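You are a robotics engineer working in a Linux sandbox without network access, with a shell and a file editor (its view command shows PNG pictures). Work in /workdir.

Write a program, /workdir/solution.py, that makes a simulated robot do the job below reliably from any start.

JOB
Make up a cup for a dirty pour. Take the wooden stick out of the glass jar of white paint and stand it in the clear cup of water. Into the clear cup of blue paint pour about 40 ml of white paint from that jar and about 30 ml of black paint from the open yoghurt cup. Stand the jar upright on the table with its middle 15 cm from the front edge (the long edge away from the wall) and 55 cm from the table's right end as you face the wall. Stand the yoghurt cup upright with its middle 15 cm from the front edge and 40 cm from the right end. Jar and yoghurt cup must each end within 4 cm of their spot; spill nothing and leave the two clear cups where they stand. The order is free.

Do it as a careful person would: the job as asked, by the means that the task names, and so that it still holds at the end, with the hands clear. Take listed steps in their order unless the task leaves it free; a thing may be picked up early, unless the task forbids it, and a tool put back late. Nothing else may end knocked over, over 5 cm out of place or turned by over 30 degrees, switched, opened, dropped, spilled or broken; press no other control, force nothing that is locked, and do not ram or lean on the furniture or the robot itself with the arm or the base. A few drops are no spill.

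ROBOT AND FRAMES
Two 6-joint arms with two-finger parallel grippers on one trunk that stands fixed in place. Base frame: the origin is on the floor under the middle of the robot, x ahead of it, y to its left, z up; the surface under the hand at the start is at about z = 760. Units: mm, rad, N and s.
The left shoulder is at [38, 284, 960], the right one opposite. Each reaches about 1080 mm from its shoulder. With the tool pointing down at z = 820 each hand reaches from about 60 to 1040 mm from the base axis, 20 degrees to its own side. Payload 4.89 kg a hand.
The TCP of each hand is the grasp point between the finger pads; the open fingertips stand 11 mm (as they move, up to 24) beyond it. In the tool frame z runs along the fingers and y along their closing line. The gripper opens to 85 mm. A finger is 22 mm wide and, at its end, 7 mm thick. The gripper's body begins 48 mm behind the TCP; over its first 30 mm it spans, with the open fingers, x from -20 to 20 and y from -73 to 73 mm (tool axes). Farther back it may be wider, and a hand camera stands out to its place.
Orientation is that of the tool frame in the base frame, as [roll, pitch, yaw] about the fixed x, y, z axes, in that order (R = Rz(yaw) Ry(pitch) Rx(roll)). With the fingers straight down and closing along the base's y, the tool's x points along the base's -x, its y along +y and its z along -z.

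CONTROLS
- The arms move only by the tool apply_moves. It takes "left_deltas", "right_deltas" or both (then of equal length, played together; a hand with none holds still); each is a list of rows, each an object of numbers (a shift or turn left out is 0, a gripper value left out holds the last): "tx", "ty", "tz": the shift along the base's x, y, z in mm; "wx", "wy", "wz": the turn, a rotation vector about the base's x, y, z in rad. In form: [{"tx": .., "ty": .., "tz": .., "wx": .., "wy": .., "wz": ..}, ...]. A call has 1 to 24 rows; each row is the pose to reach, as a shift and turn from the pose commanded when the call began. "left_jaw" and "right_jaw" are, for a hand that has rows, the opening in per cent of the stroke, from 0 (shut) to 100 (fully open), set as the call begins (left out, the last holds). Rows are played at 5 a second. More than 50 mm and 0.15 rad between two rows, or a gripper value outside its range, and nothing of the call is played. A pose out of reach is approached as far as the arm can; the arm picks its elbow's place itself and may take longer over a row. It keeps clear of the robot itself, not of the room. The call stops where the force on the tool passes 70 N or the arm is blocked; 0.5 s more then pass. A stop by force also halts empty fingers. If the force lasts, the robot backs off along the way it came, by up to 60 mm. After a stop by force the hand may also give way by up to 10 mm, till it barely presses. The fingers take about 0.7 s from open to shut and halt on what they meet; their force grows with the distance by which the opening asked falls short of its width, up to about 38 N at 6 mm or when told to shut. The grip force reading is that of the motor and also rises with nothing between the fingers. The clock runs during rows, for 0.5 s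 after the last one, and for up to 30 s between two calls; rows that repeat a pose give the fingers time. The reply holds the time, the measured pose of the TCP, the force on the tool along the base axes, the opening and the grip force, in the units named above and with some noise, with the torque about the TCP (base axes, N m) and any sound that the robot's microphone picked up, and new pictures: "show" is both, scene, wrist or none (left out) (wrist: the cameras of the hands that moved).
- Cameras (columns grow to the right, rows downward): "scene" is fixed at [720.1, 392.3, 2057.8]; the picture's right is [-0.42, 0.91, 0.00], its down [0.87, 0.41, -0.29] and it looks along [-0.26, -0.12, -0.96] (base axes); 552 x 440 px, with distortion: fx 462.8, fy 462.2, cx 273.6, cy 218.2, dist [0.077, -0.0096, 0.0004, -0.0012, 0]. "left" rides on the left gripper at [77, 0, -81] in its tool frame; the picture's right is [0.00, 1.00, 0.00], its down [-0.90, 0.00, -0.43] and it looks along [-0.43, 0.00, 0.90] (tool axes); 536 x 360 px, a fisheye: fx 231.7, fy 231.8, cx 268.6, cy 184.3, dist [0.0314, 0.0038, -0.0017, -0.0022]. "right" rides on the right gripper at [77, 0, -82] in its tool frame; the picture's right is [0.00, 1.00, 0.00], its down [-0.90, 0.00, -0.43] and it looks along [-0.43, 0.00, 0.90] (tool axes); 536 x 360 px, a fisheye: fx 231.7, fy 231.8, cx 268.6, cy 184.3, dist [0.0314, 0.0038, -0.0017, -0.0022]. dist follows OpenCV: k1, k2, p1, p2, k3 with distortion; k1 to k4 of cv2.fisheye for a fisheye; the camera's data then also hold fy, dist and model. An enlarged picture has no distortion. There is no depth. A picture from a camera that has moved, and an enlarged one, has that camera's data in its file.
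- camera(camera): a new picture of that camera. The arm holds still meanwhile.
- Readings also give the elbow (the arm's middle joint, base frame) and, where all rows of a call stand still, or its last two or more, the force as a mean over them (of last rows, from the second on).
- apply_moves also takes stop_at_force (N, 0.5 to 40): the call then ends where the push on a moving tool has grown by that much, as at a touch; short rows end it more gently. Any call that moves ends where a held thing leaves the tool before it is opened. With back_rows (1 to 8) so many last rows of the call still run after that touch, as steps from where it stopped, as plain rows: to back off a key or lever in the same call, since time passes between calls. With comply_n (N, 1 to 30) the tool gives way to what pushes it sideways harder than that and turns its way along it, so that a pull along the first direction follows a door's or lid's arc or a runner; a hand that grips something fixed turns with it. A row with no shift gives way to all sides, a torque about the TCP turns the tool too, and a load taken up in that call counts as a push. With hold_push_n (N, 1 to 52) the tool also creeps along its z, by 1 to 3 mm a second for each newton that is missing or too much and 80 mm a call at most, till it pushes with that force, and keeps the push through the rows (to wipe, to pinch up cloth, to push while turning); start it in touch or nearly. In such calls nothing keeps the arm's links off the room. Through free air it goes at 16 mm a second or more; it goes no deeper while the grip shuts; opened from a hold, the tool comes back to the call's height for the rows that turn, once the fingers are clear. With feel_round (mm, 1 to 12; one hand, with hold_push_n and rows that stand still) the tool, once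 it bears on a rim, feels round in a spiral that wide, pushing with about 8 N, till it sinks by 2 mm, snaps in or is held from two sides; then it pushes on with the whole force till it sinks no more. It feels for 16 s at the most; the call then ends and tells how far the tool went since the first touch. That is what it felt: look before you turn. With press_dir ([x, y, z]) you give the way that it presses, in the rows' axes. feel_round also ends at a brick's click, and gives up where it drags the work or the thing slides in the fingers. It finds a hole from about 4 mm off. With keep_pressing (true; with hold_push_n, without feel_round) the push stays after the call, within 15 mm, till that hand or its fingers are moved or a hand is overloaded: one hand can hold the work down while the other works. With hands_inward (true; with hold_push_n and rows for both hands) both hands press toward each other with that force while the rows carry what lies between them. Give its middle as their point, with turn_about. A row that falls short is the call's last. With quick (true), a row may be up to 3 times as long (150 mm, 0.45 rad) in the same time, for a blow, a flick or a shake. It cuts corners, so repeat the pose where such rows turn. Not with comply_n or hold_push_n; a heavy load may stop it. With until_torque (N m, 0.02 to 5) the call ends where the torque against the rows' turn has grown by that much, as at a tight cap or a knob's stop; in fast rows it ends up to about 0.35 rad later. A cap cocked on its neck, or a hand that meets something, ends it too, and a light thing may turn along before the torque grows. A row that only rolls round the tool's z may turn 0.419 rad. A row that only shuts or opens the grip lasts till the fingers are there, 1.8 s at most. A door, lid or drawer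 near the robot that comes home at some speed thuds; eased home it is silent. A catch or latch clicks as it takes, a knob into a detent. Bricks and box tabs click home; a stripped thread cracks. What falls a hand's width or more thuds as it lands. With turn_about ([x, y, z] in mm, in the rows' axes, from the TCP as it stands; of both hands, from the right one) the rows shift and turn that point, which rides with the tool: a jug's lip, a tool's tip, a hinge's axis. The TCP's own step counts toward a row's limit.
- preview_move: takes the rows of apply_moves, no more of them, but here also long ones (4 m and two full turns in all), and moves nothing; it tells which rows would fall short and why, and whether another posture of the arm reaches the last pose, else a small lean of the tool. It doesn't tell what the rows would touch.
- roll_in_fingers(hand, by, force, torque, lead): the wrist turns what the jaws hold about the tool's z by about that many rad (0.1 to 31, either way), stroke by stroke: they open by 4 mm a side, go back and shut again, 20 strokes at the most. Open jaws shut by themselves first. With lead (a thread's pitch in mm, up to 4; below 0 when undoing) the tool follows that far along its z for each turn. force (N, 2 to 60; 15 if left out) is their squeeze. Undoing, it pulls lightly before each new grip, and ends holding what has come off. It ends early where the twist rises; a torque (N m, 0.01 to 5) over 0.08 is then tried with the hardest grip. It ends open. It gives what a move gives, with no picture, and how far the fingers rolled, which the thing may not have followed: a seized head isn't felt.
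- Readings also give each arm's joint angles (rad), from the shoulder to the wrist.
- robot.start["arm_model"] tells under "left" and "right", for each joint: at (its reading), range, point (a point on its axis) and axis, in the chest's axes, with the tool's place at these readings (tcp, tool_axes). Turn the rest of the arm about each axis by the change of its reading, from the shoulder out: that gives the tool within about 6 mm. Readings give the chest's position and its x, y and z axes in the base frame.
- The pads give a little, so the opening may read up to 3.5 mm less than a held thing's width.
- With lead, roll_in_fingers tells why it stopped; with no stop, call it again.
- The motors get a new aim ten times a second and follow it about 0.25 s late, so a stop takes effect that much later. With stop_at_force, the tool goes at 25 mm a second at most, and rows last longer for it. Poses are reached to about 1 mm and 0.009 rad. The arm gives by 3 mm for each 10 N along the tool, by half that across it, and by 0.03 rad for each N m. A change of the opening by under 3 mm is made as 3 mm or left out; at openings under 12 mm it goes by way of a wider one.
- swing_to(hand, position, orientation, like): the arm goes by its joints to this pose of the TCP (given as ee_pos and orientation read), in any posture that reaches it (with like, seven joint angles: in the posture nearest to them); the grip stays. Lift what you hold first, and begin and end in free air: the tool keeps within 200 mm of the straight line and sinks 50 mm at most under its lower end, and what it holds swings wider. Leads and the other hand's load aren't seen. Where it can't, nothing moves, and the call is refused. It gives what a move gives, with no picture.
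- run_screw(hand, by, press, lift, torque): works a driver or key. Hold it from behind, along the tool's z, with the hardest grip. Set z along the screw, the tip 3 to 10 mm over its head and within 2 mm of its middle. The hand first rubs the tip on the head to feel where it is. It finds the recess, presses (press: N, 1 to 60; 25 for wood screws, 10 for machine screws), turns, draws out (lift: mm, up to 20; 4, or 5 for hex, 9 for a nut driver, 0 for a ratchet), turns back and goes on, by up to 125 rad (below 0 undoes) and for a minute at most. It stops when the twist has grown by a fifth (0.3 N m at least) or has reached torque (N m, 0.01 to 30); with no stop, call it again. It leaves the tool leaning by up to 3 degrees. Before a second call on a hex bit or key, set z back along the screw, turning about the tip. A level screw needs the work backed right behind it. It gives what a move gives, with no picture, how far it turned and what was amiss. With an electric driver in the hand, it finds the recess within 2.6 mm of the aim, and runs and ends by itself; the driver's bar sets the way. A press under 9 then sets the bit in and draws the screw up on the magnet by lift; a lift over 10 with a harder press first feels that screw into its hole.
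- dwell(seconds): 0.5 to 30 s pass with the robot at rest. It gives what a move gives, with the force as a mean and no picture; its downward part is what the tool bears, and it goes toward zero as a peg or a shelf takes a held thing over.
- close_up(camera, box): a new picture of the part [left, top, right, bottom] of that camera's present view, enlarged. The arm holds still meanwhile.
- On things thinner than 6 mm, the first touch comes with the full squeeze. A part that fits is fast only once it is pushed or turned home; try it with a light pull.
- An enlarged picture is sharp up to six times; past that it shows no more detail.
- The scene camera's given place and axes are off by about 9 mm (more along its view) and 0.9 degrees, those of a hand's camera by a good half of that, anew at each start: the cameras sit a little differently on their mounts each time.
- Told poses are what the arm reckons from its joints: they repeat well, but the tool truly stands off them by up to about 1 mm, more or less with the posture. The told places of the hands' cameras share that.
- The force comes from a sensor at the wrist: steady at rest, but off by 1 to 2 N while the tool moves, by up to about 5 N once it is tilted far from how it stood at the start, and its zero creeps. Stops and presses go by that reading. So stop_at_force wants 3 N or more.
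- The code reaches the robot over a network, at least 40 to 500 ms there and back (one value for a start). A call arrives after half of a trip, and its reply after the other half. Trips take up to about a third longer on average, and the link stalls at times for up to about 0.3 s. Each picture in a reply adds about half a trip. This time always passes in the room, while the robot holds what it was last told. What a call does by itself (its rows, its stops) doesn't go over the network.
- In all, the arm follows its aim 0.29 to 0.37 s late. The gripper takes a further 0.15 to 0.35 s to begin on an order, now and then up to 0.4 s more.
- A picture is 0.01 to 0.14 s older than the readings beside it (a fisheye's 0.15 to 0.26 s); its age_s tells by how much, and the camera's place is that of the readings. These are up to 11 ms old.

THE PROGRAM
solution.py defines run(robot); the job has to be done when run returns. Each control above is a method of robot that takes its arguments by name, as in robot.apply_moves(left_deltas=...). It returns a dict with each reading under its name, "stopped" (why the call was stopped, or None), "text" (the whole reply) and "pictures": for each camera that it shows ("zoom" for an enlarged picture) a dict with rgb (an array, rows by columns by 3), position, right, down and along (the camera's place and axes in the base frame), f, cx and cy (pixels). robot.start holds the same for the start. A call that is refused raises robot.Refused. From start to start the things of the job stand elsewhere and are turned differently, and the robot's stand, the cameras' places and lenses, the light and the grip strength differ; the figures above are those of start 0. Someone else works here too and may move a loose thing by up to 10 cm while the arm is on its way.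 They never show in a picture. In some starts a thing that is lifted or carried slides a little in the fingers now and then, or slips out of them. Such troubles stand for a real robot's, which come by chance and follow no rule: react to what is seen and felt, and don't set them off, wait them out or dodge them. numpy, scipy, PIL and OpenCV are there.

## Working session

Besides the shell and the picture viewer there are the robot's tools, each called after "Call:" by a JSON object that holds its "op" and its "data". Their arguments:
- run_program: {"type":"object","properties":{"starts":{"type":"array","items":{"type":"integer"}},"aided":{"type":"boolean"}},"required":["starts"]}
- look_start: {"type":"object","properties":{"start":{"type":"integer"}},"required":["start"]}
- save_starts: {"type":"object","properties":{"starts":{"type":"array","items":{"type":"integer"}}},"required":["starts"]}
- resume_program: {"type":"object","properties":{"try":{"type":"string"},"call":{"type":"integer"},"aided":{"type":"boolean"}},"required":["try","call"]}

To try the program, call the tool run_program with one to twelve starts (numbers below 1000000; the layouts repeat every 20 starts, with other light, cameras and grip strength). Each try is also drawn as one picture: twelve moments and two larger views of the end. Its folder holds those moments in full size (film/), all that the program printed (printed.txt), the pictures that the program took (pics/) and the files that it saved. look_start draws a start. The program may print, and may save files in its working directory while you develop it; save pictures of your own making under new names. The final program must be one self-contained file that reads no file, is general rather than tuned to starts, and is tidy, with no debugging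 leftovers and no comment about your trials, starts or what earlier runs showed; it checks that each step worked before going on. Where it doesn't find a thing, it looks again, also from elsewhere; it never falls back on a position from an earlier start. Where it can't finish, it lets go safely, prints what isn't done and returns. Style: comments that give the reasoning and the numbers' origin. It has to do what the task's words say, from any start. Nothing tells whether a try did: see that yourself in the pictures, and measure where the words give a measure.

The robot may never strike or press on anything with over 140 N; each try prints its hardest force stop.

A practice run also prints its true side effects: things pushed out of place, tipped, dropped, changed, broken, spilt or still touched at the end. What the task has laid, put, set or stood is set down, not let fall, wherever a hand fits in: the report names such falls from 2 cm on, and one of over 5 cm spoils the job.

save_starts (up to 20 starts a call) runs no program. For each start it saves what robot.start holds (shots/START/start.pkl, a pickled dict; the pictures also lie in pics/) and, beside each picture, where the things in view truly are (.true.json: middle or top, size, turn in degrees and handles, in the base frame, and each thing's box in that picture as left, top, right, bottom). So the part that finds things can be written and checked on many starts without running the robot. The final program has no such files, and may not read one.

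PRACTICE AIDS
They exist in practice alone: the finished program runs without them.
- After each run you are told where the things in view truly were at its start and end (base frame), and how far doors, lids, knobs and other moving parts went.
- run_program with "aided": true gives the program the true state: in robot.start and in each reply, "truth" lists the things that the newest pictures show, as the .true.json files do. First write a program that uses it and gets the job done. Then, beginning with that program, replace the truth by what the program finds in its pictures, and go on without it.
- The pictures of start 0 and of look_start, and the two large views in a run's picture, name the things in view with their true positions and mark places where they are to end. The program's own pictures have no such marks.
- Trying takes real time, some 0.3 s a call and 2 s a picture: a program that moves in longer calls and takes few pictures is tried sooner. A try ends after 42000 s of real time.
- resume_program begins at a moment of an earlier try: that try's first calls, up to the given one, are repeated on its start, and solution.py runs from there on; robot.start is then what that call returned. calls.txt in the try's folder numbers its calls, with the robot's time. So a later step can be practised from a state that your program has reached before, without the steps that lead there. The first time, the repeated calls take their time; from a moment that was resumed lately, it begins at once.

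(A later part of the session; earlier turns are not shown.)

View /workdir/view/scene_0.png

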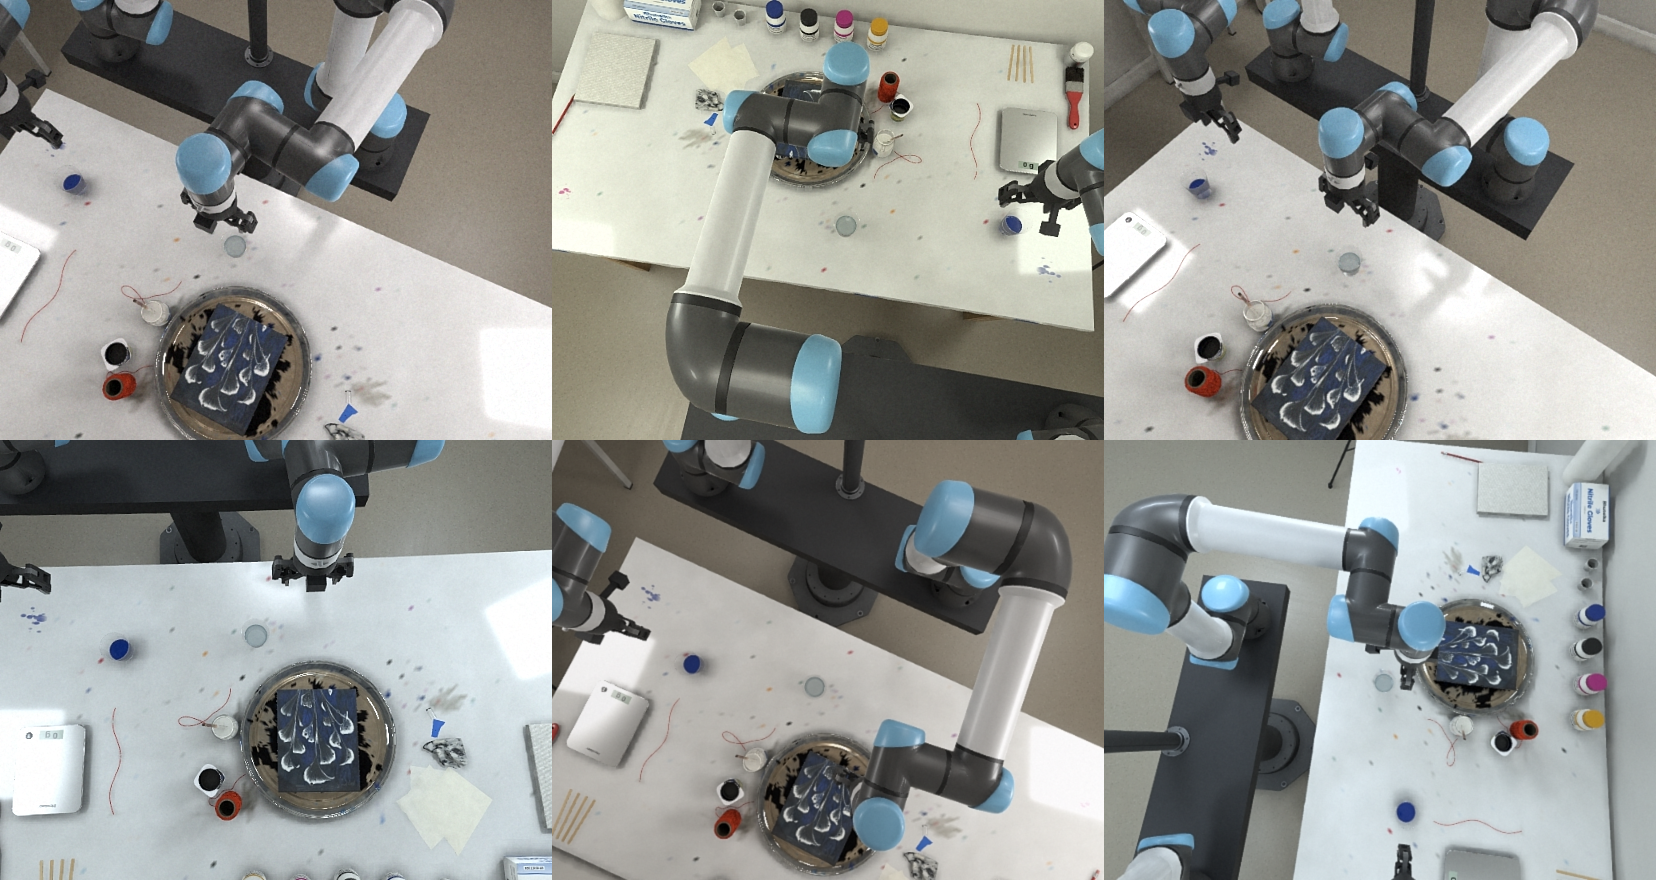

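View /workdir/view/left_0.png

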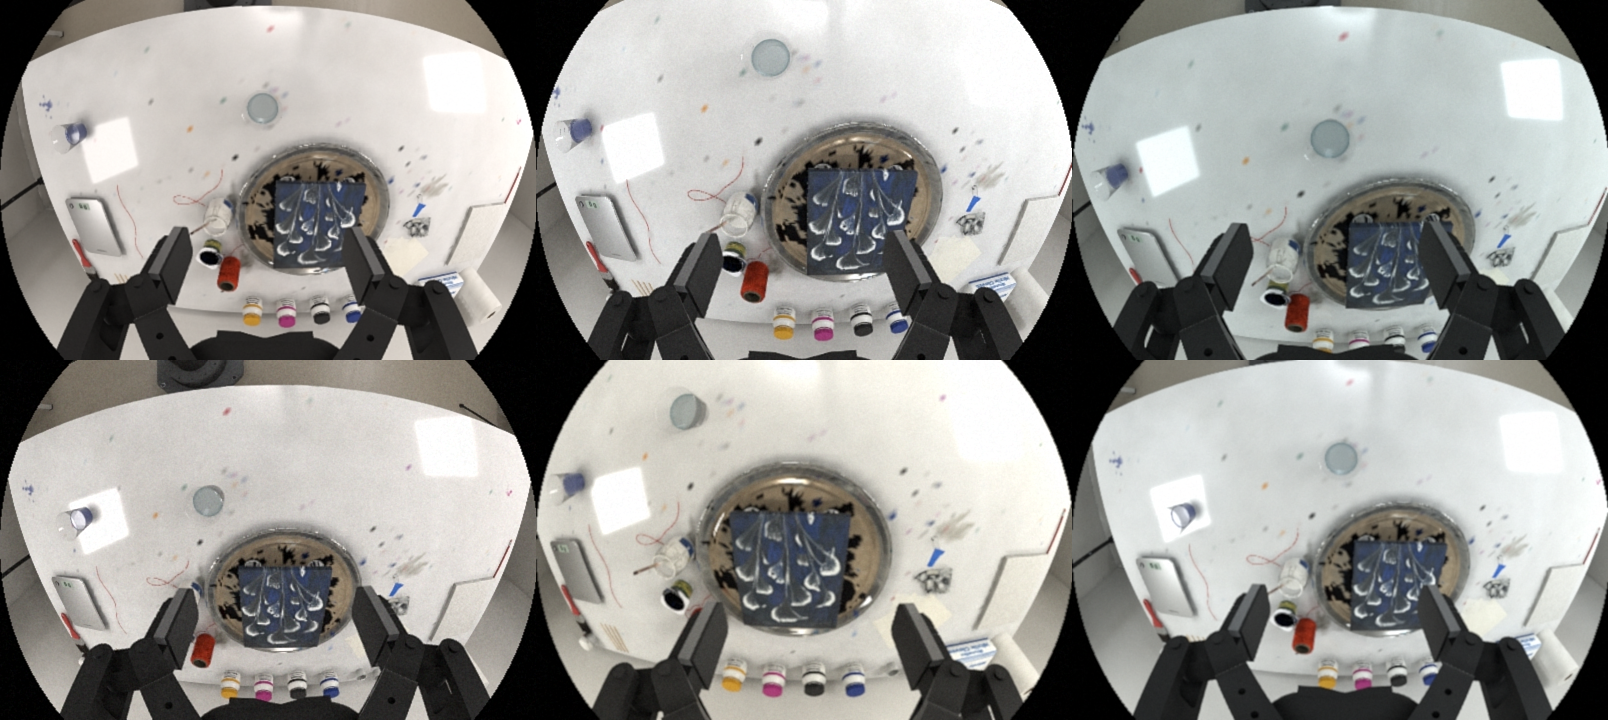

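View /workdir/view/right_0.png

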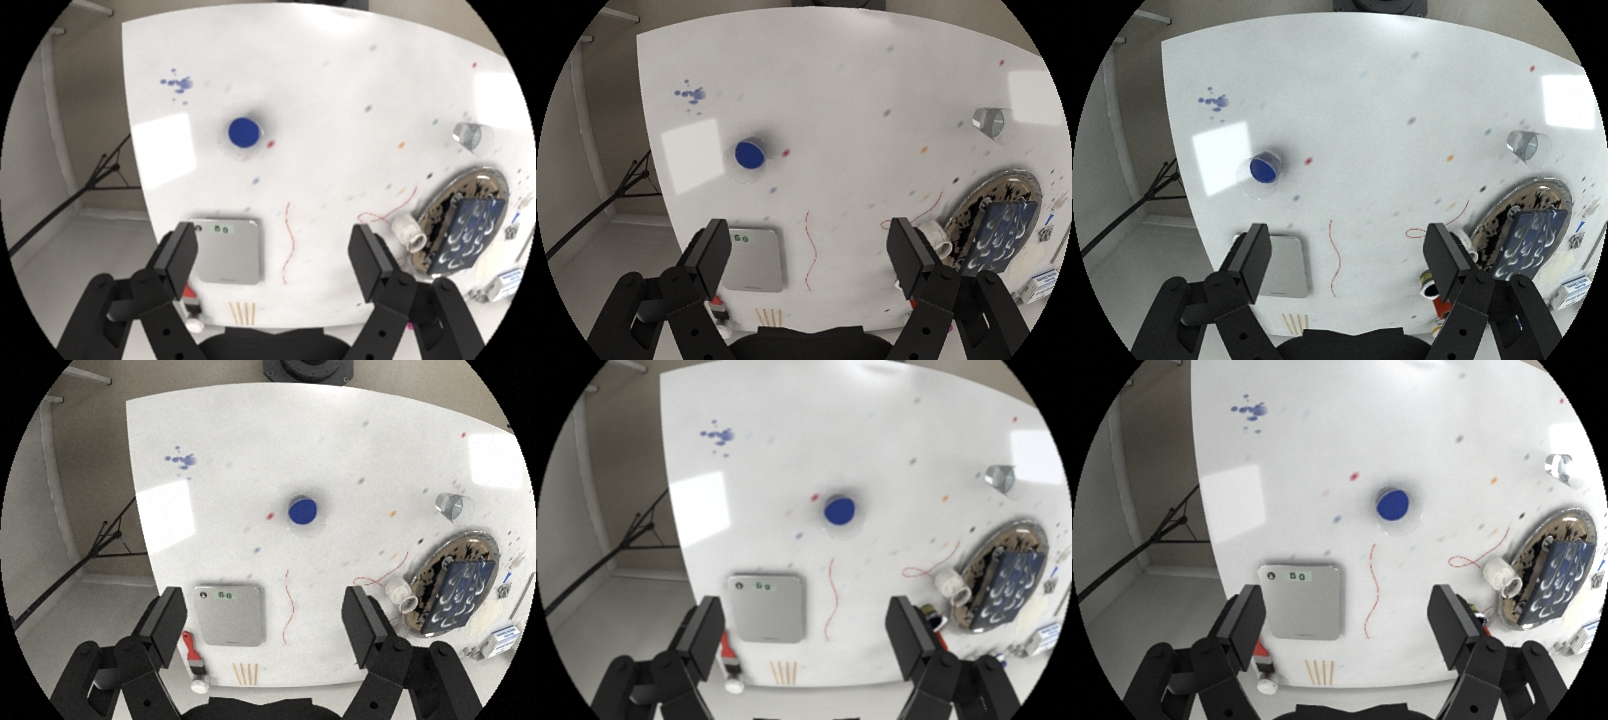

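```bash
mkdir -p /workdir/dev; cd /workdir/dev; cat > kin.py <<'EOF'
import numpy as np, pickle
from scipy.spatial.transform import Rotation as Rot
D=pickle.load(open('/workdir/shots/0/start.pkl','rb'))
AM=D['arm_model']; CH=np.array([0,0,960.])
def fk(hand,q):
    m=AM[hand]; R=np.eye(3); t=np.zeros(3); pts=[]; axes=[]
    for i in range(7):
        a=np.array(m['axis'][i],float); p=np.array(m['point'][i],float)
        pts.append(R@p+t+CH); axes.append(R@a)
        if np.linalg.norm(a)<.5: continue
        Ri=Rot.from_rotvec(a/np.linalg.norm(a)*(q[i]-m['at'][i])).as_matrix()
        t=R@(p-Ri@p)+t; R=R@Ri
    return R@np.array(m['tcp'])+t+CH, R@np.array(m['tool_axes']).T, np.array(pts), np.array(axes)
def ik(hand,p,R,q0):
    q=np.array(q0,float)
    for it in range(100):
        pp,RR,pts,ax=fk(hand,q)
        e=np.r_[p-pp,300*Rot.from_matrix(R@RR.T).as_rotvec()]
        if np.linalg.norm(e)<.1: return q,True
        J=np.array([np.r_[np.cross(ax[i],pp-pts[i]),300*ax[i]] for i in range(7)]).T
        dq=J.T@np.linalg.solve(J@J.T+100*np.eye(6),e)
        q+=dq*min(1,.3/np.abs(dq).max())
    return q,False
def inrange(hand,q):
    r=np.array(AM[hand]['range']); return bool(np.all((q>=r[:,0]-1e-6)&(q<=r[:,1]+1e-6)))
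def tool(head,pitch,cam_up=True):
    h,p=np.radians(head),np.radians(pitch)
    z=np.array([np.cos(h)*np.cos(p),np.sin(h)*np.cos(p),-np.sin(p)])
    x=np.array([np.cos(h)*np.sin(p),np.sin(h)*np.sin(p),np.cos(p)])*(1 if cam_up else -1)
    return np.column_stack([x,np.cross(z,x),z])
if __name__=='__main__':
    np.set_printoptions(precision=2,suppress=True,linewidth=160)
    for name,P in [('yog far',(972,102,795)),('yog far2',(972,2,795)),('yog near',(872,52,795)),('jar',(843,139,800)),('goal',(430,0,800)),('goal2',(430,-150,800))]:
      for pitch in (25,45):
        for head in (0,20,40,60,80,100):
            R=tool(head,pitch); out=[]
            for seed in ([.4,.8,0,1,2.,1.,2.],[.4,.8,0,1,2.,1.,-2.],[.4,.8,0,1.2,-.2,-1.5,0]):
                q,ok=ik('right',np.array(P,float),R,seed)
                if ok and inrange('right',q): out.append(f'{q} w1z={fk("right",q)[2][4][2]:.0f}')
            print(name,pitch,head,*out)
EOF
python3 kin.py
```

```text
yog far 25 0
yog far 25 20
yog far 25 40 [0.31 1.54 0.   0.47 3.11 1.22 2.97] w1z=808
yog far 25 60 [0.24 1.68 0.   0.14 2.8  0.85 2.72] w1z=815
yog far 25 80
yog far 25 100
yog far 45 0
yog far 45 20
yog far 45 40 [0.33 1.46 0.   0.38 2.6  1.32 2.88] w1z=898
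yog far 45 60
yog far 45 80
yog far 45 100
yog far2 25 0 [ 0.38  1.44  0.    0.68  3.23  1.91 -2.97] w1z=808
yog far2 25 20
yog far2 25 40 [0.19 1.39 0.   0.8  3.27 1.12 2.91] w1z=809
yog far2 25 60 [0.12 1.45 0.   0.64 3.   0.76 2.63] w1z=818
yog far2 25 80 [0.08 1.56 0.   0.31 2.37 0.5  2.13] w1z=850
yog far2 25 100
yog far2 45 0 [ 0.36  1.33  0.    0.67  2.75  1.82 -2.88] w1z=898
yog far2 45 20
yog far2 45 40 [0.22 1.28 0.   0.77 2.78 1.24 2.79] w1z=900
yog far2 45 60 [0.17 1.33 0.   0.63 2.52 0.99 2.43] w1z=913
yog far2 45 80 [0.13 1.5  0.   0.21 2.   0.83 1.99] w1z=937
yog far2 45 100
yog near 25 0 [ 0.49  1.3   0.    1.01  3.39  2.02 -2.92] w1z=809 [ 0.49  1.3   0.    0.49 -0.27 -2.02  0.22] w1z=986
yog near 25 20 [ 0.39  1.16  0.    0.79 -0.06 -1.61  0.02] w1z=988
yog near 25 40 [0.29 1.24 0.   1.16 3.5  1.2  2.96] w1z=808 [ 0.29  1.17  0.    0.77 -0.1  -1.2  -0.18] w1z=986
yog near 25 60 [0.2  1.27 0.   1.07 3.3  0.83 2.7 ] w1z=815 [ 0.2   1.36  0.    0.38 -0.44 -0.83 -0.44] w1z=979
yog near 25 80 [0.15 1.29 0.   0.92 2.82 0.54 2.25] w1z=840
yog near 25 100 [0.14 1.35 0.   0.61 1.89 0.44 1.49] w1z=905
yog near 45 0 [ 0.47  1.17  0.    1.02  2.92  1.89 -2.8 ] w1z=900
yog near 45 20
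yog near 45 40 [0.31 1.12 0.   1.14 3.   1.3  2.86] w1z=898
yog near 45 60 [0.25 1.13 0.   1.07 2.81 1.04 2.52] w1z=909
yog near 45 80 [0.21 1.18 0.   0.9  2.44 0.86 2.09] w1z=931
yog near 45 100 [0.2  1.29 0.   0.57 1.88 0.79 1.6 ] w1z=964
jar 25 0 [ 0.61  1.37  0.    0.83  3.25  2.12 -2.85] w1z=815
jar 25 20 [ 0.52  1.26  0.    0.57 -0.19 -1.72  0.07] w1z=993
jar 25 40 [0.42 1.27 0.   1.07 3.46 1.32 3.02] w1z=812 [ 0.42  1.22  0.    0.64 -0.16 -1.32 -0.12] w1z=992
jar 25 60 [0.33 1.29 0.   1.   3.31 0.93 2.79] w1z=817 [ 0.33  1.4   0.    0.28 -0.44 -0.93 -0.36] w1z=987
jar 25 80 [0.27 1.34 0.   0.84 2.92 0.61 2.41] w1z=835
jar 25 100 [0.24 1.39 0.   0.57 2.11 0.44 1.74] w1z=888
jar 45 0 [ 0.58  1.23  0.    0.86  2.79  1.97 -2.71] w1z=907
jar 45 20 [ 0.51  1.18  0.    0.99  2.95  1.68 -3.03] w1z=901
jar 45 40 [0.43 1.16 0.   1.03 2.96 1.38 2.95] w1z=902
jar 45 60 [0.37 1.17 0.   0.98 2.81 1.11 2.62] w1z=910
jar 45 80 [0.32 1.22 0.   0.83 2.49 0.9  2.22] w1z=928
jar 45 100 [0.3  1.34 0.   0.49 1.95 0.79 1.75] w1z=959
goal 25 0 [ 0.92  0.93  0.    2.15  3.99  2.38 -2.63] w1z=823 [ 0.92  0.65  0.    1.87  0.29 -2.38  0.51] w1z=982
goal 25 20 [ 0.77  0.96  0.    2.27  4.33  1.95 -2.96] w1z=813 [ 0.77  0.51  0.    2.11  0.58 -1.95  0.19] w1z=991
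goal 25 40 [ 0.54  0.45  0.    2.23  0.66 -1.43 -0.07] w1z=993
goal 25 60 [0.33 0.97 0.   2.38 4.37 0.93 2.79] w1z=817 [ 0.33  0.48  0.    2.19  0.55 -0.93 -0.35] w1z=987
goal 25 80 [0.2  0.88 0.   2.36 3.91 0.57 2.32] w1z=841 [ 0.2   0.63  0.    1.99  0.14 -0.57 -0.82] w1z=964
goal 25 100 [0.17 0.68 0.   2.28 2.95 0.44 1.55] w1z=904 [ 0.17  0.88  0.    1.7  -0.58 -0.44 -1.59] w1z=900
goal 45 0 [ 0.84  0.66  0.    2.22  3.47  2.12 -2.48] w1z=916 [ 0.84  0.63  0.    1.72 -0.2  -2.12  0.66] w1z=1027
goal 45 20 [ 0.72  0.68  0.    2.32  3.75  1.83 -2.87] w1z=903 [ 0.72  0.51  0.    1.9   0.02 -1.83  0.27] w1z=1039
goal 45 40 [0.57 0.68 0.   2.39 3.84 1.48 3.05] w1z=901 [ 0.56  0.45  0.    1.99  0.08 -1.48 -0.09] w1z=1042
goal 45 60 [0.42 0.65 0.   2.4  3.73 1.14 2.66] w1z=908 [ 0.42  0.48  0.    1.97 -0.01 -1.14 -0.48] w1z=1034
goal 45 80 [0.31 0.59 0.   2.36 3.39 0.9  2.22] w1z=929 [ 0.31  0.59  0.    1.84 -0.27 -0.9  -0.93] w1z=1014
goal 45 100 [0.27 0.53 0.   2.25 2.88 0.79 1.71] w1z=961 [ 0.27  0.75  0.    1.66 -0.64 -0.79 -1.43] w1z=981
goal2 25 0 [ 0.61  1.01  0.    2.47  4.54  2.12 -2.85] w1z=816 [ 0.61  0.42  0.    2.31  0.64 -2.12  0.29] w1z=989
goal2 25 20 [ 0.32  0.32  0.    2.5   0.81 -1.54 -0.01] w1z=993
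goal2 25 40 [-0.02  0.33  0.    2.52  0.72 -0.93 -0.36] w1z=987
goal2 25 60 [-0.22  1.03  0.    2.68  4.29  0.53  2.22] w1z=848 [-0.22  0.51  0.    2.34  0.28 -0.53 -0.93] w1z=957
goal2 25 80 [-0.25  0.61  0.    2.62  3.07  0.44  1.4 ] w1z=918 [-0.25  0.78  0.    2.08 -0.44 -0.44 -1.75] w1z=887
goal2 25 100 [-0.2   0.47  0.    2.37  2.17  0.57  0.82] w1z=964 [-0.2   0.94  0.    1.88 -0.99 -0.57 -2.32] w1z=841
goal2 45 0 [ 0.53  0.66  0.    2.56  3.92  1.93 -2.75] w1z=906 [ 0.53  0.37  0.    2.15  0.09 -1.93  0.39] w1z=1037
goal2 45 20 [ 0.32  0.28  0.    2.27  0.2  -1.55 -0.02] w1z=1042
goal2 45 40 [0.11 0.69 0.   2.69 4.07 1.16 2.7 ] w1z=907 [ 0.11  0.29  0.    2.29  0.13 -1.16 -0.44] w1z=1035
goal2 45 60 [-0.04  0.56  0.    2.68  3.67  0.89  2.21] w1z=929 [-0.04  0.41  0.    2.2  -0.1  -0.89 -0.94] w1z=1013
goal2 45 80 [-0.1   0.41  0.    2.58  3.06  0.79  1.68] w1z=963 [-0.1   0.57  0.    2.04 -0.45 -0.79 -1.46] w1z=979
goal2 45 100 [-0.08  0.35  0.    2.41  2.51  0.82  1.22] w1z=996 [-0.08  0.72  0.    1.87 -0.8  -0.82 -1.93] w1z=947
```

```bash
cd /workdir/dev; cat > lib.py <<'EOF'
import numpy as np, cv2, pickle, time
from scipy.spatial.transform import Rotation as Rot
np.set_printoptions(precision=2,suppress=True,linewidth=160)
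def tool(head,pitch,cam_up=True):
    h,p=np.radians(head),np.radians(pitch)
    z=np.array([np.cos(h)*np.cos(p),np.sin(h)*np.cos(p),-np.sin(p)])
    x=np.array([np.cos(h)*np.sin(p),np.sin(h)*np.sin(p),np.cos(p)])*(1 if cam_up else -1)
    return np.column_stack([x,np.cross(z,x),z])
class Bot:
    def __init__(s,robot):
        s.r=robot; s.last=robot.start; s.n=0; s.log=[]
    def pose(s,h):
        return np.array(s.last[h+'_ee_pos'],float),Rot.from_euler('xyz',s.last[h+'_orientation']).as_matrix()
    def call(s,name,**k):
        o=getattr(s.r,name)(**k)
        if 'left_ee_pos' in o: s.last=o
        if o.get('stopped'): print('STOP',name,o['stopped'])
        return o
    def move(s,h,p,R=None,step=40,astep=.12,jaw=None,hold=1,**k):
        p0,R0=s.pose(h); p=np.array(p,float); R=R0 if R is None else R
        w=Rot.from_matrix(R@R0.T).as_rotvec()
        n=max(1,int(np.ceil(max(np.linalg.norm(p-p0)/step,np.linalg.norm(w)/astep))))
        poses=[(p0+(p-p0)*i/n,Rot.from_rotvec(w*i/n).as_matrix()@R0) for i in range(1,n+1)]
        poses+=[poses[-1]]*hold
        return s.play(h,poses,jaw,**k)
    def play(s,h,poses,jaw=None,**k):
        for i in range(0,len(poses),24):
            pc,Rc=s.pose(h) if i==0 else poses[i-1]
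            rows=[]
            for p,R in poses[i:i+24]:
                d=p-pc; w=Rot.from_matrix(R@Rc.T).as_rotvec()
                rows.append(dict(zip(('tx','ty','tz','wx','wy','wz'),map(float,np.r_[d,w]))))
            a={h+'_deltas':rows}
            if jaw is not None: a[h+'_jaw']=float(jaw)
            o=s.call('apply_moves',**a,**k)
            if o.get('stopped'): break
        return o
    def swing(s,h,p,R,like=None):
        k=dict(hand=h,position=[float(v) for v in p],orientation=[float(v) for v in Rot.from_matrix(R).as_euler('xyz')])
        if like is not None: k['like']=[float(v) for v in like]
        return s.call('swing_to',**k)
    def pic(s,cam,tag=''):
        o=s.r.camera(camera=cam); P=o['pictures'][cam]; s.keep(P,tag or cam); return P
    def zoom(s,cam,box,tag=''):
        o=s.r.close_up(camera=cam,box=[int(v) for v in box]); P=o['pictures']['zoom']; s.keep(P,tag or 'zoom'); return P
    def zoom_at(s,cam,P,X,half,tag=''):
        u,v=project(P,np.array(X,float)); H,W=P['rgb'].shape[:2]
        hw=half*W/H
        u=np.clip(u,hw,W-hw); v=np.clip(v,half,H-half)
        return s.zoom(cam,[u-hw,v-half,u+hw,v+half],tag)
    def keep(s,P,tag):
        pickle.dump(P,open(f'p{s.n:03d}_{tag}.pkl','wb')); cv2.imwrite(f'p{s.n:03d}_{tag}.png',P['rgb'][...,::-1]); s.n+=1
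def project(P,X):
    d=np.asarray(X,float)-P['position']
    x,y,z=d@P['right'],d@P['down'],d@P['along']
    m=P.get('model'); k=P.get('dist')
    if m=='fisheye':
        r=np.hypot(x,y)+1e-9; t=np.arctan2(r,z); td=t*(1+k[0]*t**2+k[1]*t**4+k[2]*t**6+k[3]*t**8)
        a,b=x/r*td,y/r*td
    else:
        a,b=x/z,y/z
        if m=='radial':
            r2=a*a+b*b; g=1+k[0]*r2+k[1]*r2**2+k[4]*r2**3
            a,b=a*g+2*k[2]*a*b+k[3]*(r2+2*a*a),b*g+k[2]*(r2+2*b*b)+2*k[3]*a*b
    return np.stack([P['f']*a+P['cx'],P.get('fy',P['f'])*b+P['cy']],-1)
def tcp_for_cam(R,target,dist):
    along=R@np.array([-.4316,0,.9021]); cam=np.array(target,float)-along*dist
    return cam-R@np.array([77,0,-81.5])
def truth(o):
    t=o['truth']; t=t['things'] if isinstance(t,dict) and 'things' in t else t
    return {x['name']:x for x in t}
EOF
cat > e1.py <<'EOF'
def run(robot):
    b=Bot(robot); print(type(robot.start['truth'])); T=truth(robot.start)
    C={k:np.array(v['centre']) for k,v in T.items() if 'centre' in v}
    print(robot.dwell(seconds=2)['text'])
    b.move('left',[450,450,1100])
    blue,jar,yog,wat=C['cup of blue'],C['paint jar'],C['yoghurt cup'],C['mixing cup']
    # top view
    R=tool(0,90,False)
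    b.move('right',jar+[30,0,170],R)
    P=b.pic('right','top'); b.zoom_at('right',P,jar,50,'jartop'); b.zoom_at('right',P,yog,50,'yogtop')
    R=tool(40,50,False)
    b.move('right',tcp_for_cam(R,jar+[0,0,20],230)+[0,0,10],R)
    P=b.pic('right','side'); b.zoom_at('right',P,jar+[0,0,20],70,'jarside');b.zoom_at('right',P,yog,40,'yogside')
    print(b.last['text'])
    b.move('right',b.pose('right')[0]+[0,0,120])
    b.move('right',[500,-450,1100],tool(0,90,False))
    R=tool(-70,50,False)
    p=tcp_for_cam(R,blue,220)
    b.move('left',p+[0,0,150],R); b.move('left',p,R)
    P=b.pic('left','blue'); b.zoom_at('left',P,blue,60,'bluez')
    print(b.last['text'])
    b.move('left',p+[0,0,150],R)
    R=tool(0,90,False)
    b.move('left',wat+[30,0,170],R)
    P=b.pic('left','wat'); b.zoom_at('left',P,wat,60,'watz')
    b.pic('scene')
EOF
cat lib.py e1.py > ../solution.py
```

```text
(no output)
```

Call:
{"op": "run_program", "data": {"starts": [0], "aided": true}}

```text
start 0: the program ran to its end; ended at 33 s after 21 calls; force stops 0; side effects: none; picture: runs/003_start0/film.png
truly, at the start (base frame, mm): stir stick middle [741.0, 80.0, 824.0], turned -99.0 degrees; mixing cup middle [494.0, 199.0, 801.0], turned 76.0 degrees; paint jar middle [743.0, 89.0, 802.0], turned -90.0 degrees; cup of blue middle [519.0, -296.0, 801.0], turned 169.0 degrees; table front strip top [415.0, 300.0, 760.0], turned -90.0 degrees; yoghurt cup middle [872.0, 52.0, 788.0], turned -90.0 degrees; small riser cup middle [676.0, 255.0, 780.0], turned -90.0 degrees; kitchen scale tare button middle [744.0, -415.0, 779.0], slid to -0.0 (shut 0.0, open 2.0)
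truly, at the end (base frame, mm): stir stick middle [741.0, 80.0, 824.0], turned -99.0 degrees; mixing cup middle [494.0, 199.0, 801.0], turned 76.0 degrees; paint jar middle [743.0, 89.0, 802.0], turned -90.0 degrees; cup of blue middle [519.0, -296.0, 801.0], turned 169.0 degrees; table front strip top [415.0, 300.0, 760.0], turned -90.0 degrees; yoghurt cup middle [872.0, 52.0, 788.0], turned -90.0 degrees; small riser cup middle [676.0, 255.0, 780.0], turned -90.0 degrees; small riser cup middle [679.0, 403.0, 780.0], turned -90.0 degrees; pulling string middle [709.0, 30.0, 761.0]; flower painting middle [781.0, 327.0, 805.0], turned -91.0 degrees; round drip tray middle [775.0, 331.0, 770.0], turned -90.0 degrees; kitchen scale tare button middle [744.0, -415.0, 779.0], slid to -0.0 (shut 0.0, open 2.0); small riser cup middle [882.0, 251.0, 780.0], turned -90.0 degrees
truly, parts that move: kitchen scale tare button slides from 0 (shut) to 2 (open) mm: -0 at the start, -0 to -0 on the way, -0 at the end
<class 'list'>
t: 2.6
left_ee_pos: [519.7, 210.2, 1171.5]
left_orientation: [-3.141, 0.0, 3.141]
left_wrist_force: [-0.2, 0.3, -0.3]
left_mean force: [-0.01, 0.0, -0.04]
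left_torque: [-0.05, -0.04, -0.01]
left_opening: 85.2
left_grip_force: 0.0
left_joint angles: [0.159, -0.009, 0.0, 1.508, 1.497, 1.571, 0.161]
left_elbow: [55.0, 414.0, 1385.2]
right_ee_pos: [503.7, -244.6, 1114.0]
right_orientation: [3.14, 0.0, -3.141]
right_wrist_force: [-0.1, 0.0, 0.1]
right_mean force: [0.0, -0.1, -0.04]
right_torque: [0.01, -0.01, 0.0]
right_opening: 85.2
right_grip_force: 0.1
right_joint angles: [0.091, -0.079, 0.0, 1.721, 1.642, 1.569, 0.091]
right_elbow: [26.1, -416.0, 1384.2]
chest position: [-0.1, -0.2, 960.1]
chest axes: [[1.0, 0.0, 0.0], [0.0, 1.0, 0.0], [0.0, 0.0, 1.0]]
t: 12.8
left_ee_pos: [449.4, 450.0, 1100.1]
left_orientation: [-3.141, 0.0, 3.141]
left_wrist_force: [0.1, -0.2, -0.1]
left_torque: [0.03, -0.01, 0.0]
left_opening: 85.2
left_grip_force: 0.1
left_joint angles: [-0.428, -0.297, 0.0, 1.93, 1.634, 1.571, -0.428]
left_elbow: [-50.1, 362.0, 1366.0]
right_ee_pos: [668.6, 26.1, 913.8]
right_orientation: [-3.136, 0.698, -2.442]
right_wrist_force: [-2.5, -3.3, -2.0]
right_torque: [0.44, -0.38, 0.1]
right_opening: 85.2
right_grip_force: 0.0
right_joint angles: [0.393, 0.576, 0.0, 1.789, 3.04, 1.381, -0.239]
right_elbow: [271.0, -325.0, 1316.3]
right joints allow a turn about the tool's z of: [3.142, -2.793]
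chest position: [-0.1, -0.2, 960.1]
chest axes: [[1.0, 0.0, 0.0], [0.0, 1.0, 0.0], [0.0, 0.0, 1.0]]
t: 25.6
left_ee_pos: [489.3, -212.6, 879.0]
left_orientation: [3.137, 0.698, 1.916]
left_wrist_force: [2.5, -2.8, 0.7]
left_torque: [0.38, 0.3, -0.08]
left_opening: 85.2
left_grip_force: 0.1
left_joint angles: [0.695, 0.651, 0.0, 1.761, 3.042, 1.244, -0.421]
left_elbow: [254.1, 250.0, 1297.9]
right_ee_pos: [500.0, -450.0, 1100.2]
right_orientation: [3.135, 0.003, 3.141]
right_wrist_force: [-1.3, 0.2, 0.0]
right_torque: [0.0, -0.18, 0.02]
right_opening: 85.2
right_grip_force: 0.0
right_joint angles: [-0.38, -0.168, 0.0, 1.833, 1.665, 1.562, -0.382]
right_elbow: [-3.0, -387.1, 1379.0]
left joints allow a turn about the tool's z of: [2.618, -3.491]
chest position: [-0.1, -0.2, 960.1]
chest axes: [[1.0, 0.0, 0.0001], [0.0, 1.0, 0.0], [-0.0001, 0.0, 1.0]]
```

```bash
cd /workdir; ls -R runs/003_start0 | head -70; cat runs/003_start0/calls.txt | cut -c1-200; cat > dev/mont.py <<'EOF'
import sys,cv2,numpy as np
def mont(files,out,cols=3,w=540):
    ims=[]
    for f in files:
        im=cv2.imread(f); s=w/im.shape[1]
        im=cv2.resize(im,None,fx=s,fy=s,interpolation=cv2.INTER_AREA if s<1 else cv2.INTER_CUBIC)[:,:w]
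        cv2.putText(im,'/'.join(f.split('/')[-2:])[-40:],(4,14),0,.45,(0,0,255),1); ims.append(im)
    h=max(i.shape[0] for i in ims)
    ims=[cv2.copyMakeBorder(i,0,h-i.shape[0],0,w-i.shape[1],0) for i in ims]
    while len(ims)%cols: ims.append(ims[0]*0)
    cv2.imwrite(out,np.vstack([np.hstack(ims[i:i+cols]) for i in range(0,len(ims),cols)]))
if __name__=='__main__':
    mont(sys.argv[3:],'/workdir/view/m.png',int(sys.argv[1]),int(sys.argv[2]))
EOF
python3 dev/mont.py 3 600 $(find runs/003_start0 -name 'p00[0-5]*.png' | sort)
```

```text
runs/003_start0:
calls.txt
film
film.png
p000_top.pkl
p000_top.png
p001_jartop.pkl
p001_jartop.png
p002_yogtop.pkl
p002_yogtop.png
p003_side.pkl
p003_side.png
p004_jarside.pkl
p004_jarside.png
p005_yogside.pkl
p005_yogside.png
p006_blue.pkl
p006_blue.png
p007_bluez.pkl
p007_bluez.png
p008_wat.pkl
p008_wat.png
p009_watz.pkl
p009_watz.png
p010_scene.pkl
p010_scene.png
pics
printed.txt
solution.py

runs/003_start0/film:
00_0s.png
01_5s.png
02_5s.png
03_13s.png
04_19s.png
05_19s.png
06_26s.png
07_26s.png
08_32s.png
09_33s.png
10_33s.png
11_33s.png

runs/003_start0/pics:
000_left.json
000_left.png
000_right.json
000_right.png
000_scene.json
000_scene.png
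005_right.json
005_right.png
006_zoom.json
006_zoom.png
007_zoom.json
007_zoom.png
010_right.json
010_right.png
011_zoom.json
011_zoom.png
012_zoom.json
012_zoom.png
019_left.json
019_left.png
020_zoom.json
020_zoom.png
024_left.json
024_left.png
025_zoom.json
1 2.6 s dwell
2 5.1 s apply_moves
3 8.7 s apply_moves
4 8.9 s camera
5 9.2 s close_up
6 9.7 s close_up
7 12.8 s apply_moves
8 13.0 s camera
9 13.3 s close_up
10 13.7 s close_up
11 15.5 s apply_moves
12 19.2 s apply_moves
13 23.7 s apply_moves
14 25.6 s apply_moves
15 25.9 s camera
16 26.2 s close_up
17 28.3 s apply_moves
18 31.8 s apply_moves
19 32.0 s camera
20 32.4 s close_up
21 32.7 s camera
```

View /workdir/view/m.png

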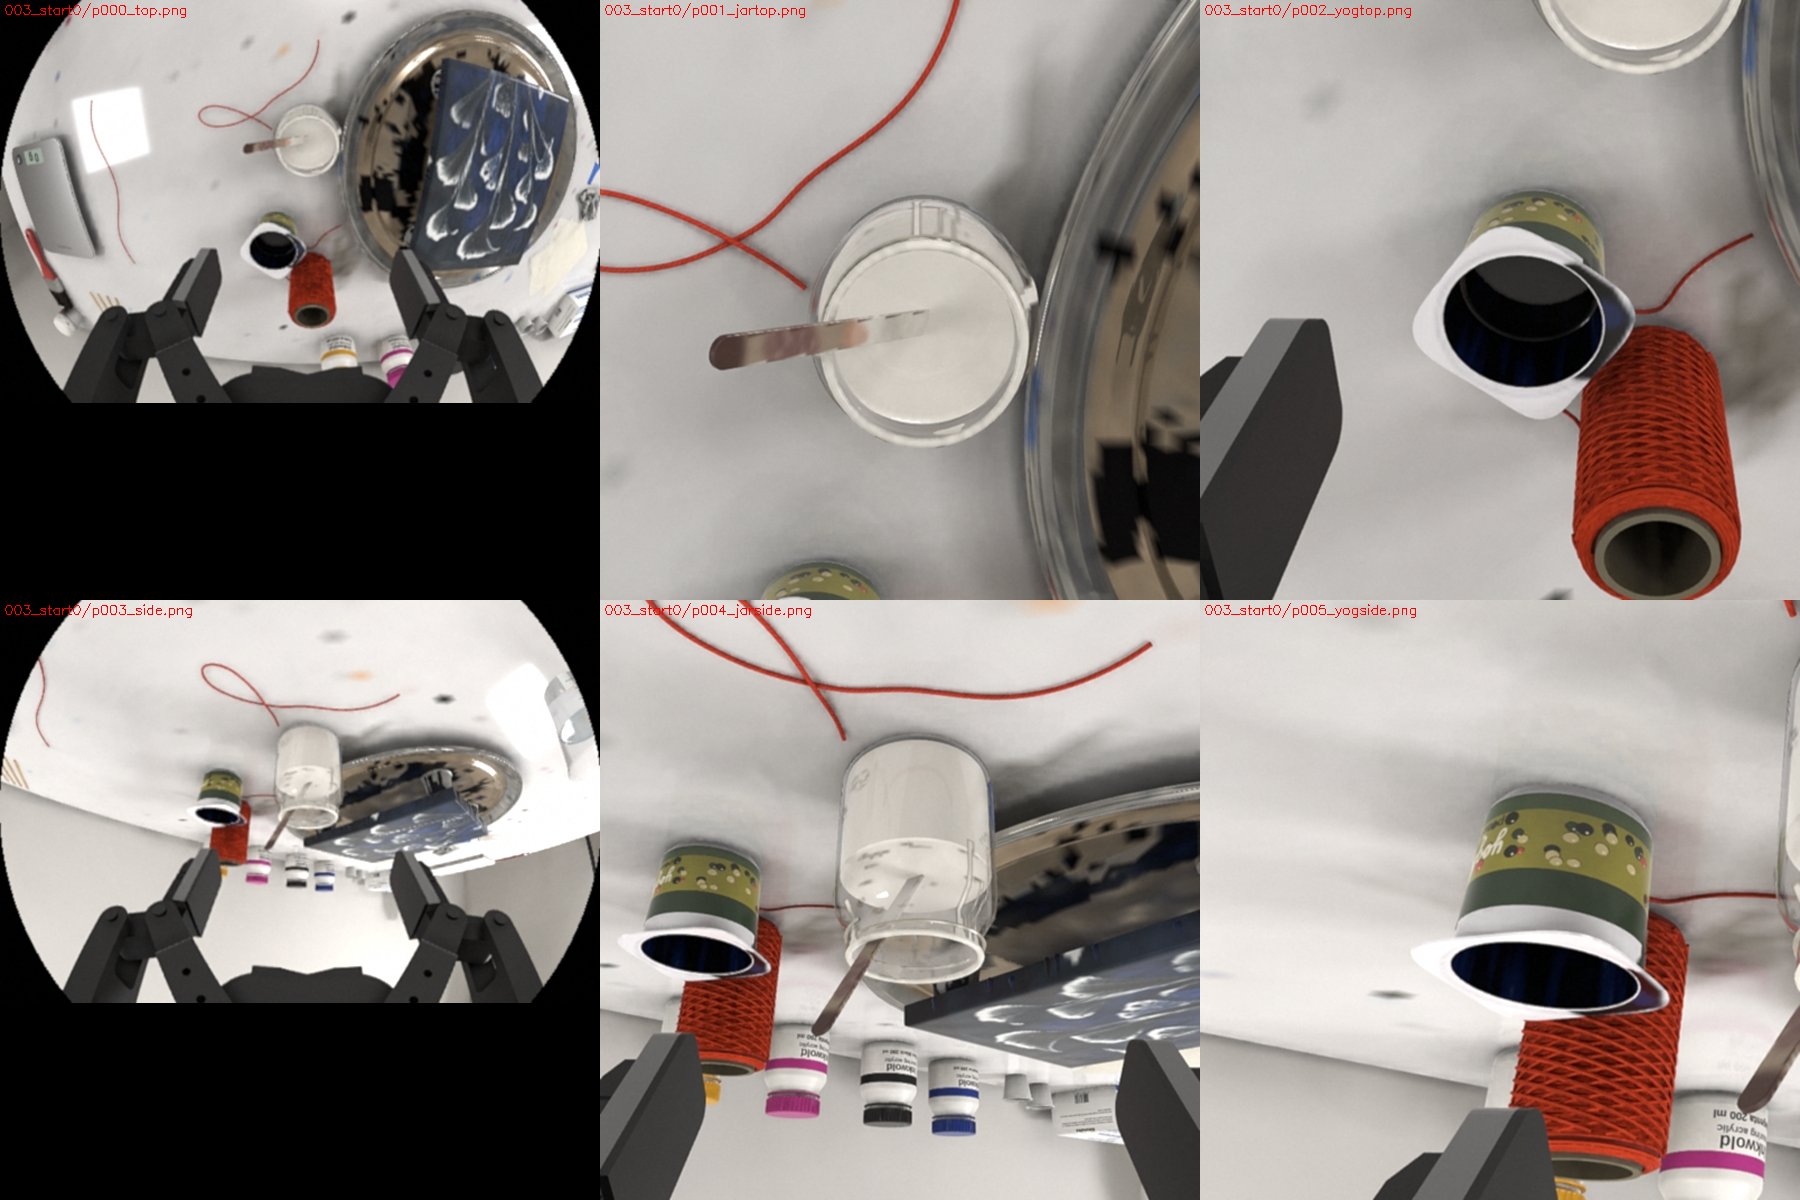

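```bash
cd /workdir; python3 dev/mont.py 2 700 runs/003_start0/p00[6-9]*.png; cat runs/003_start0/pics/020_zoom.json; python3 -c "
import pickle;P=pickle.load(open('runs/003_start0/p007_bluez.pkl','rb'));print({k:(v if k!='rgb' else v.shape) for k,v in P.items()})"
```

```text
{"position": [451.4, -107.7, 892.7], "right": [0.9392, 0.3433, 0.0051], "down": [0.1379, -0.3909, 0.91], "along": [0.3144, -0.854, -0.4145], "f": 647.3, "cx": 274.7, "cy": 272.0, "age_s": 0.231}{'position': array([ 451.4, -107.7,  892.7]), 'right': array([0.9392, 0.3433, 0.0051]), 'down': array([ 0.1379, -0.3909,  0.91  ]), 'along': array([ 0.3144, -0.854 , -0.4145]), 'f': 647.3, 'cx': 274.7, 'cy': 272.0, 'age_s': 0.231, 'rgb': (536, 536, 3)}
```

View /workdir/view/m.png

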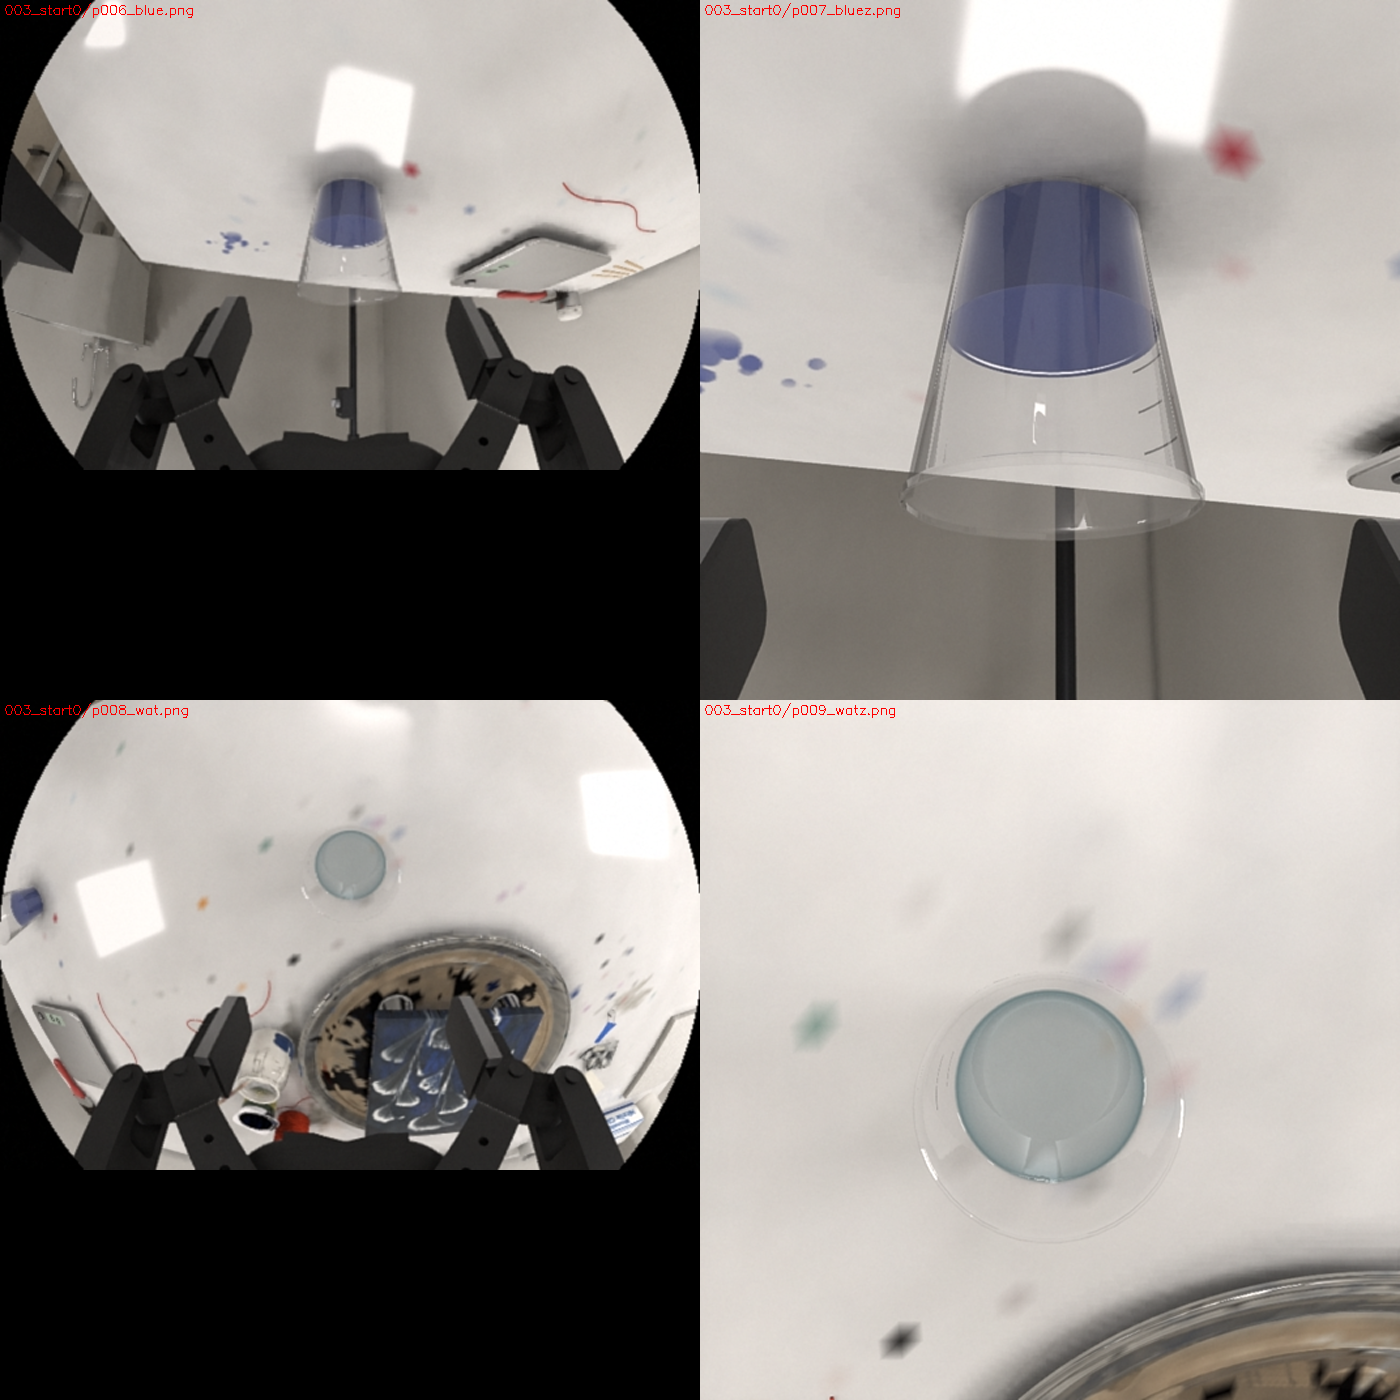

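```bash
cd /workdir/dev; cat > e2.py <<'EOF'
def run(robot):
    b=Bot(robot)
    b.move('left',[450,480,1100])
    for h,c,park in (('right',[560,-120,760],[450,-480,1100]),('left',[520,130,760],[450,480,1100])):
        for head,pitch,d in ((0,100,330),(70,100,300),(70,125,300),(0,120,300),(-70,125,300),(-70,95,300),(0,85,330)):
            R=tool(head,pitch,False)
            b.move(h,tcp_for_cam(R,c,d),R,step=48,astep=.145,hold=2)
            b.pic(h,'cal_'+h)
            print(h,b.pose(h)[0],b.last[h+'_joint angles'])
        b.move(h,park,tool(0,90,False))
    for s in (1,2,4,8,8,8,16):
        o=robot.dwell(seconds=s); print(o['t'],s,o['right_mean force'],o['left_mean force'])
EOF
cat lib.py e2.py > ../solution.py
```

```text
(no output)
```

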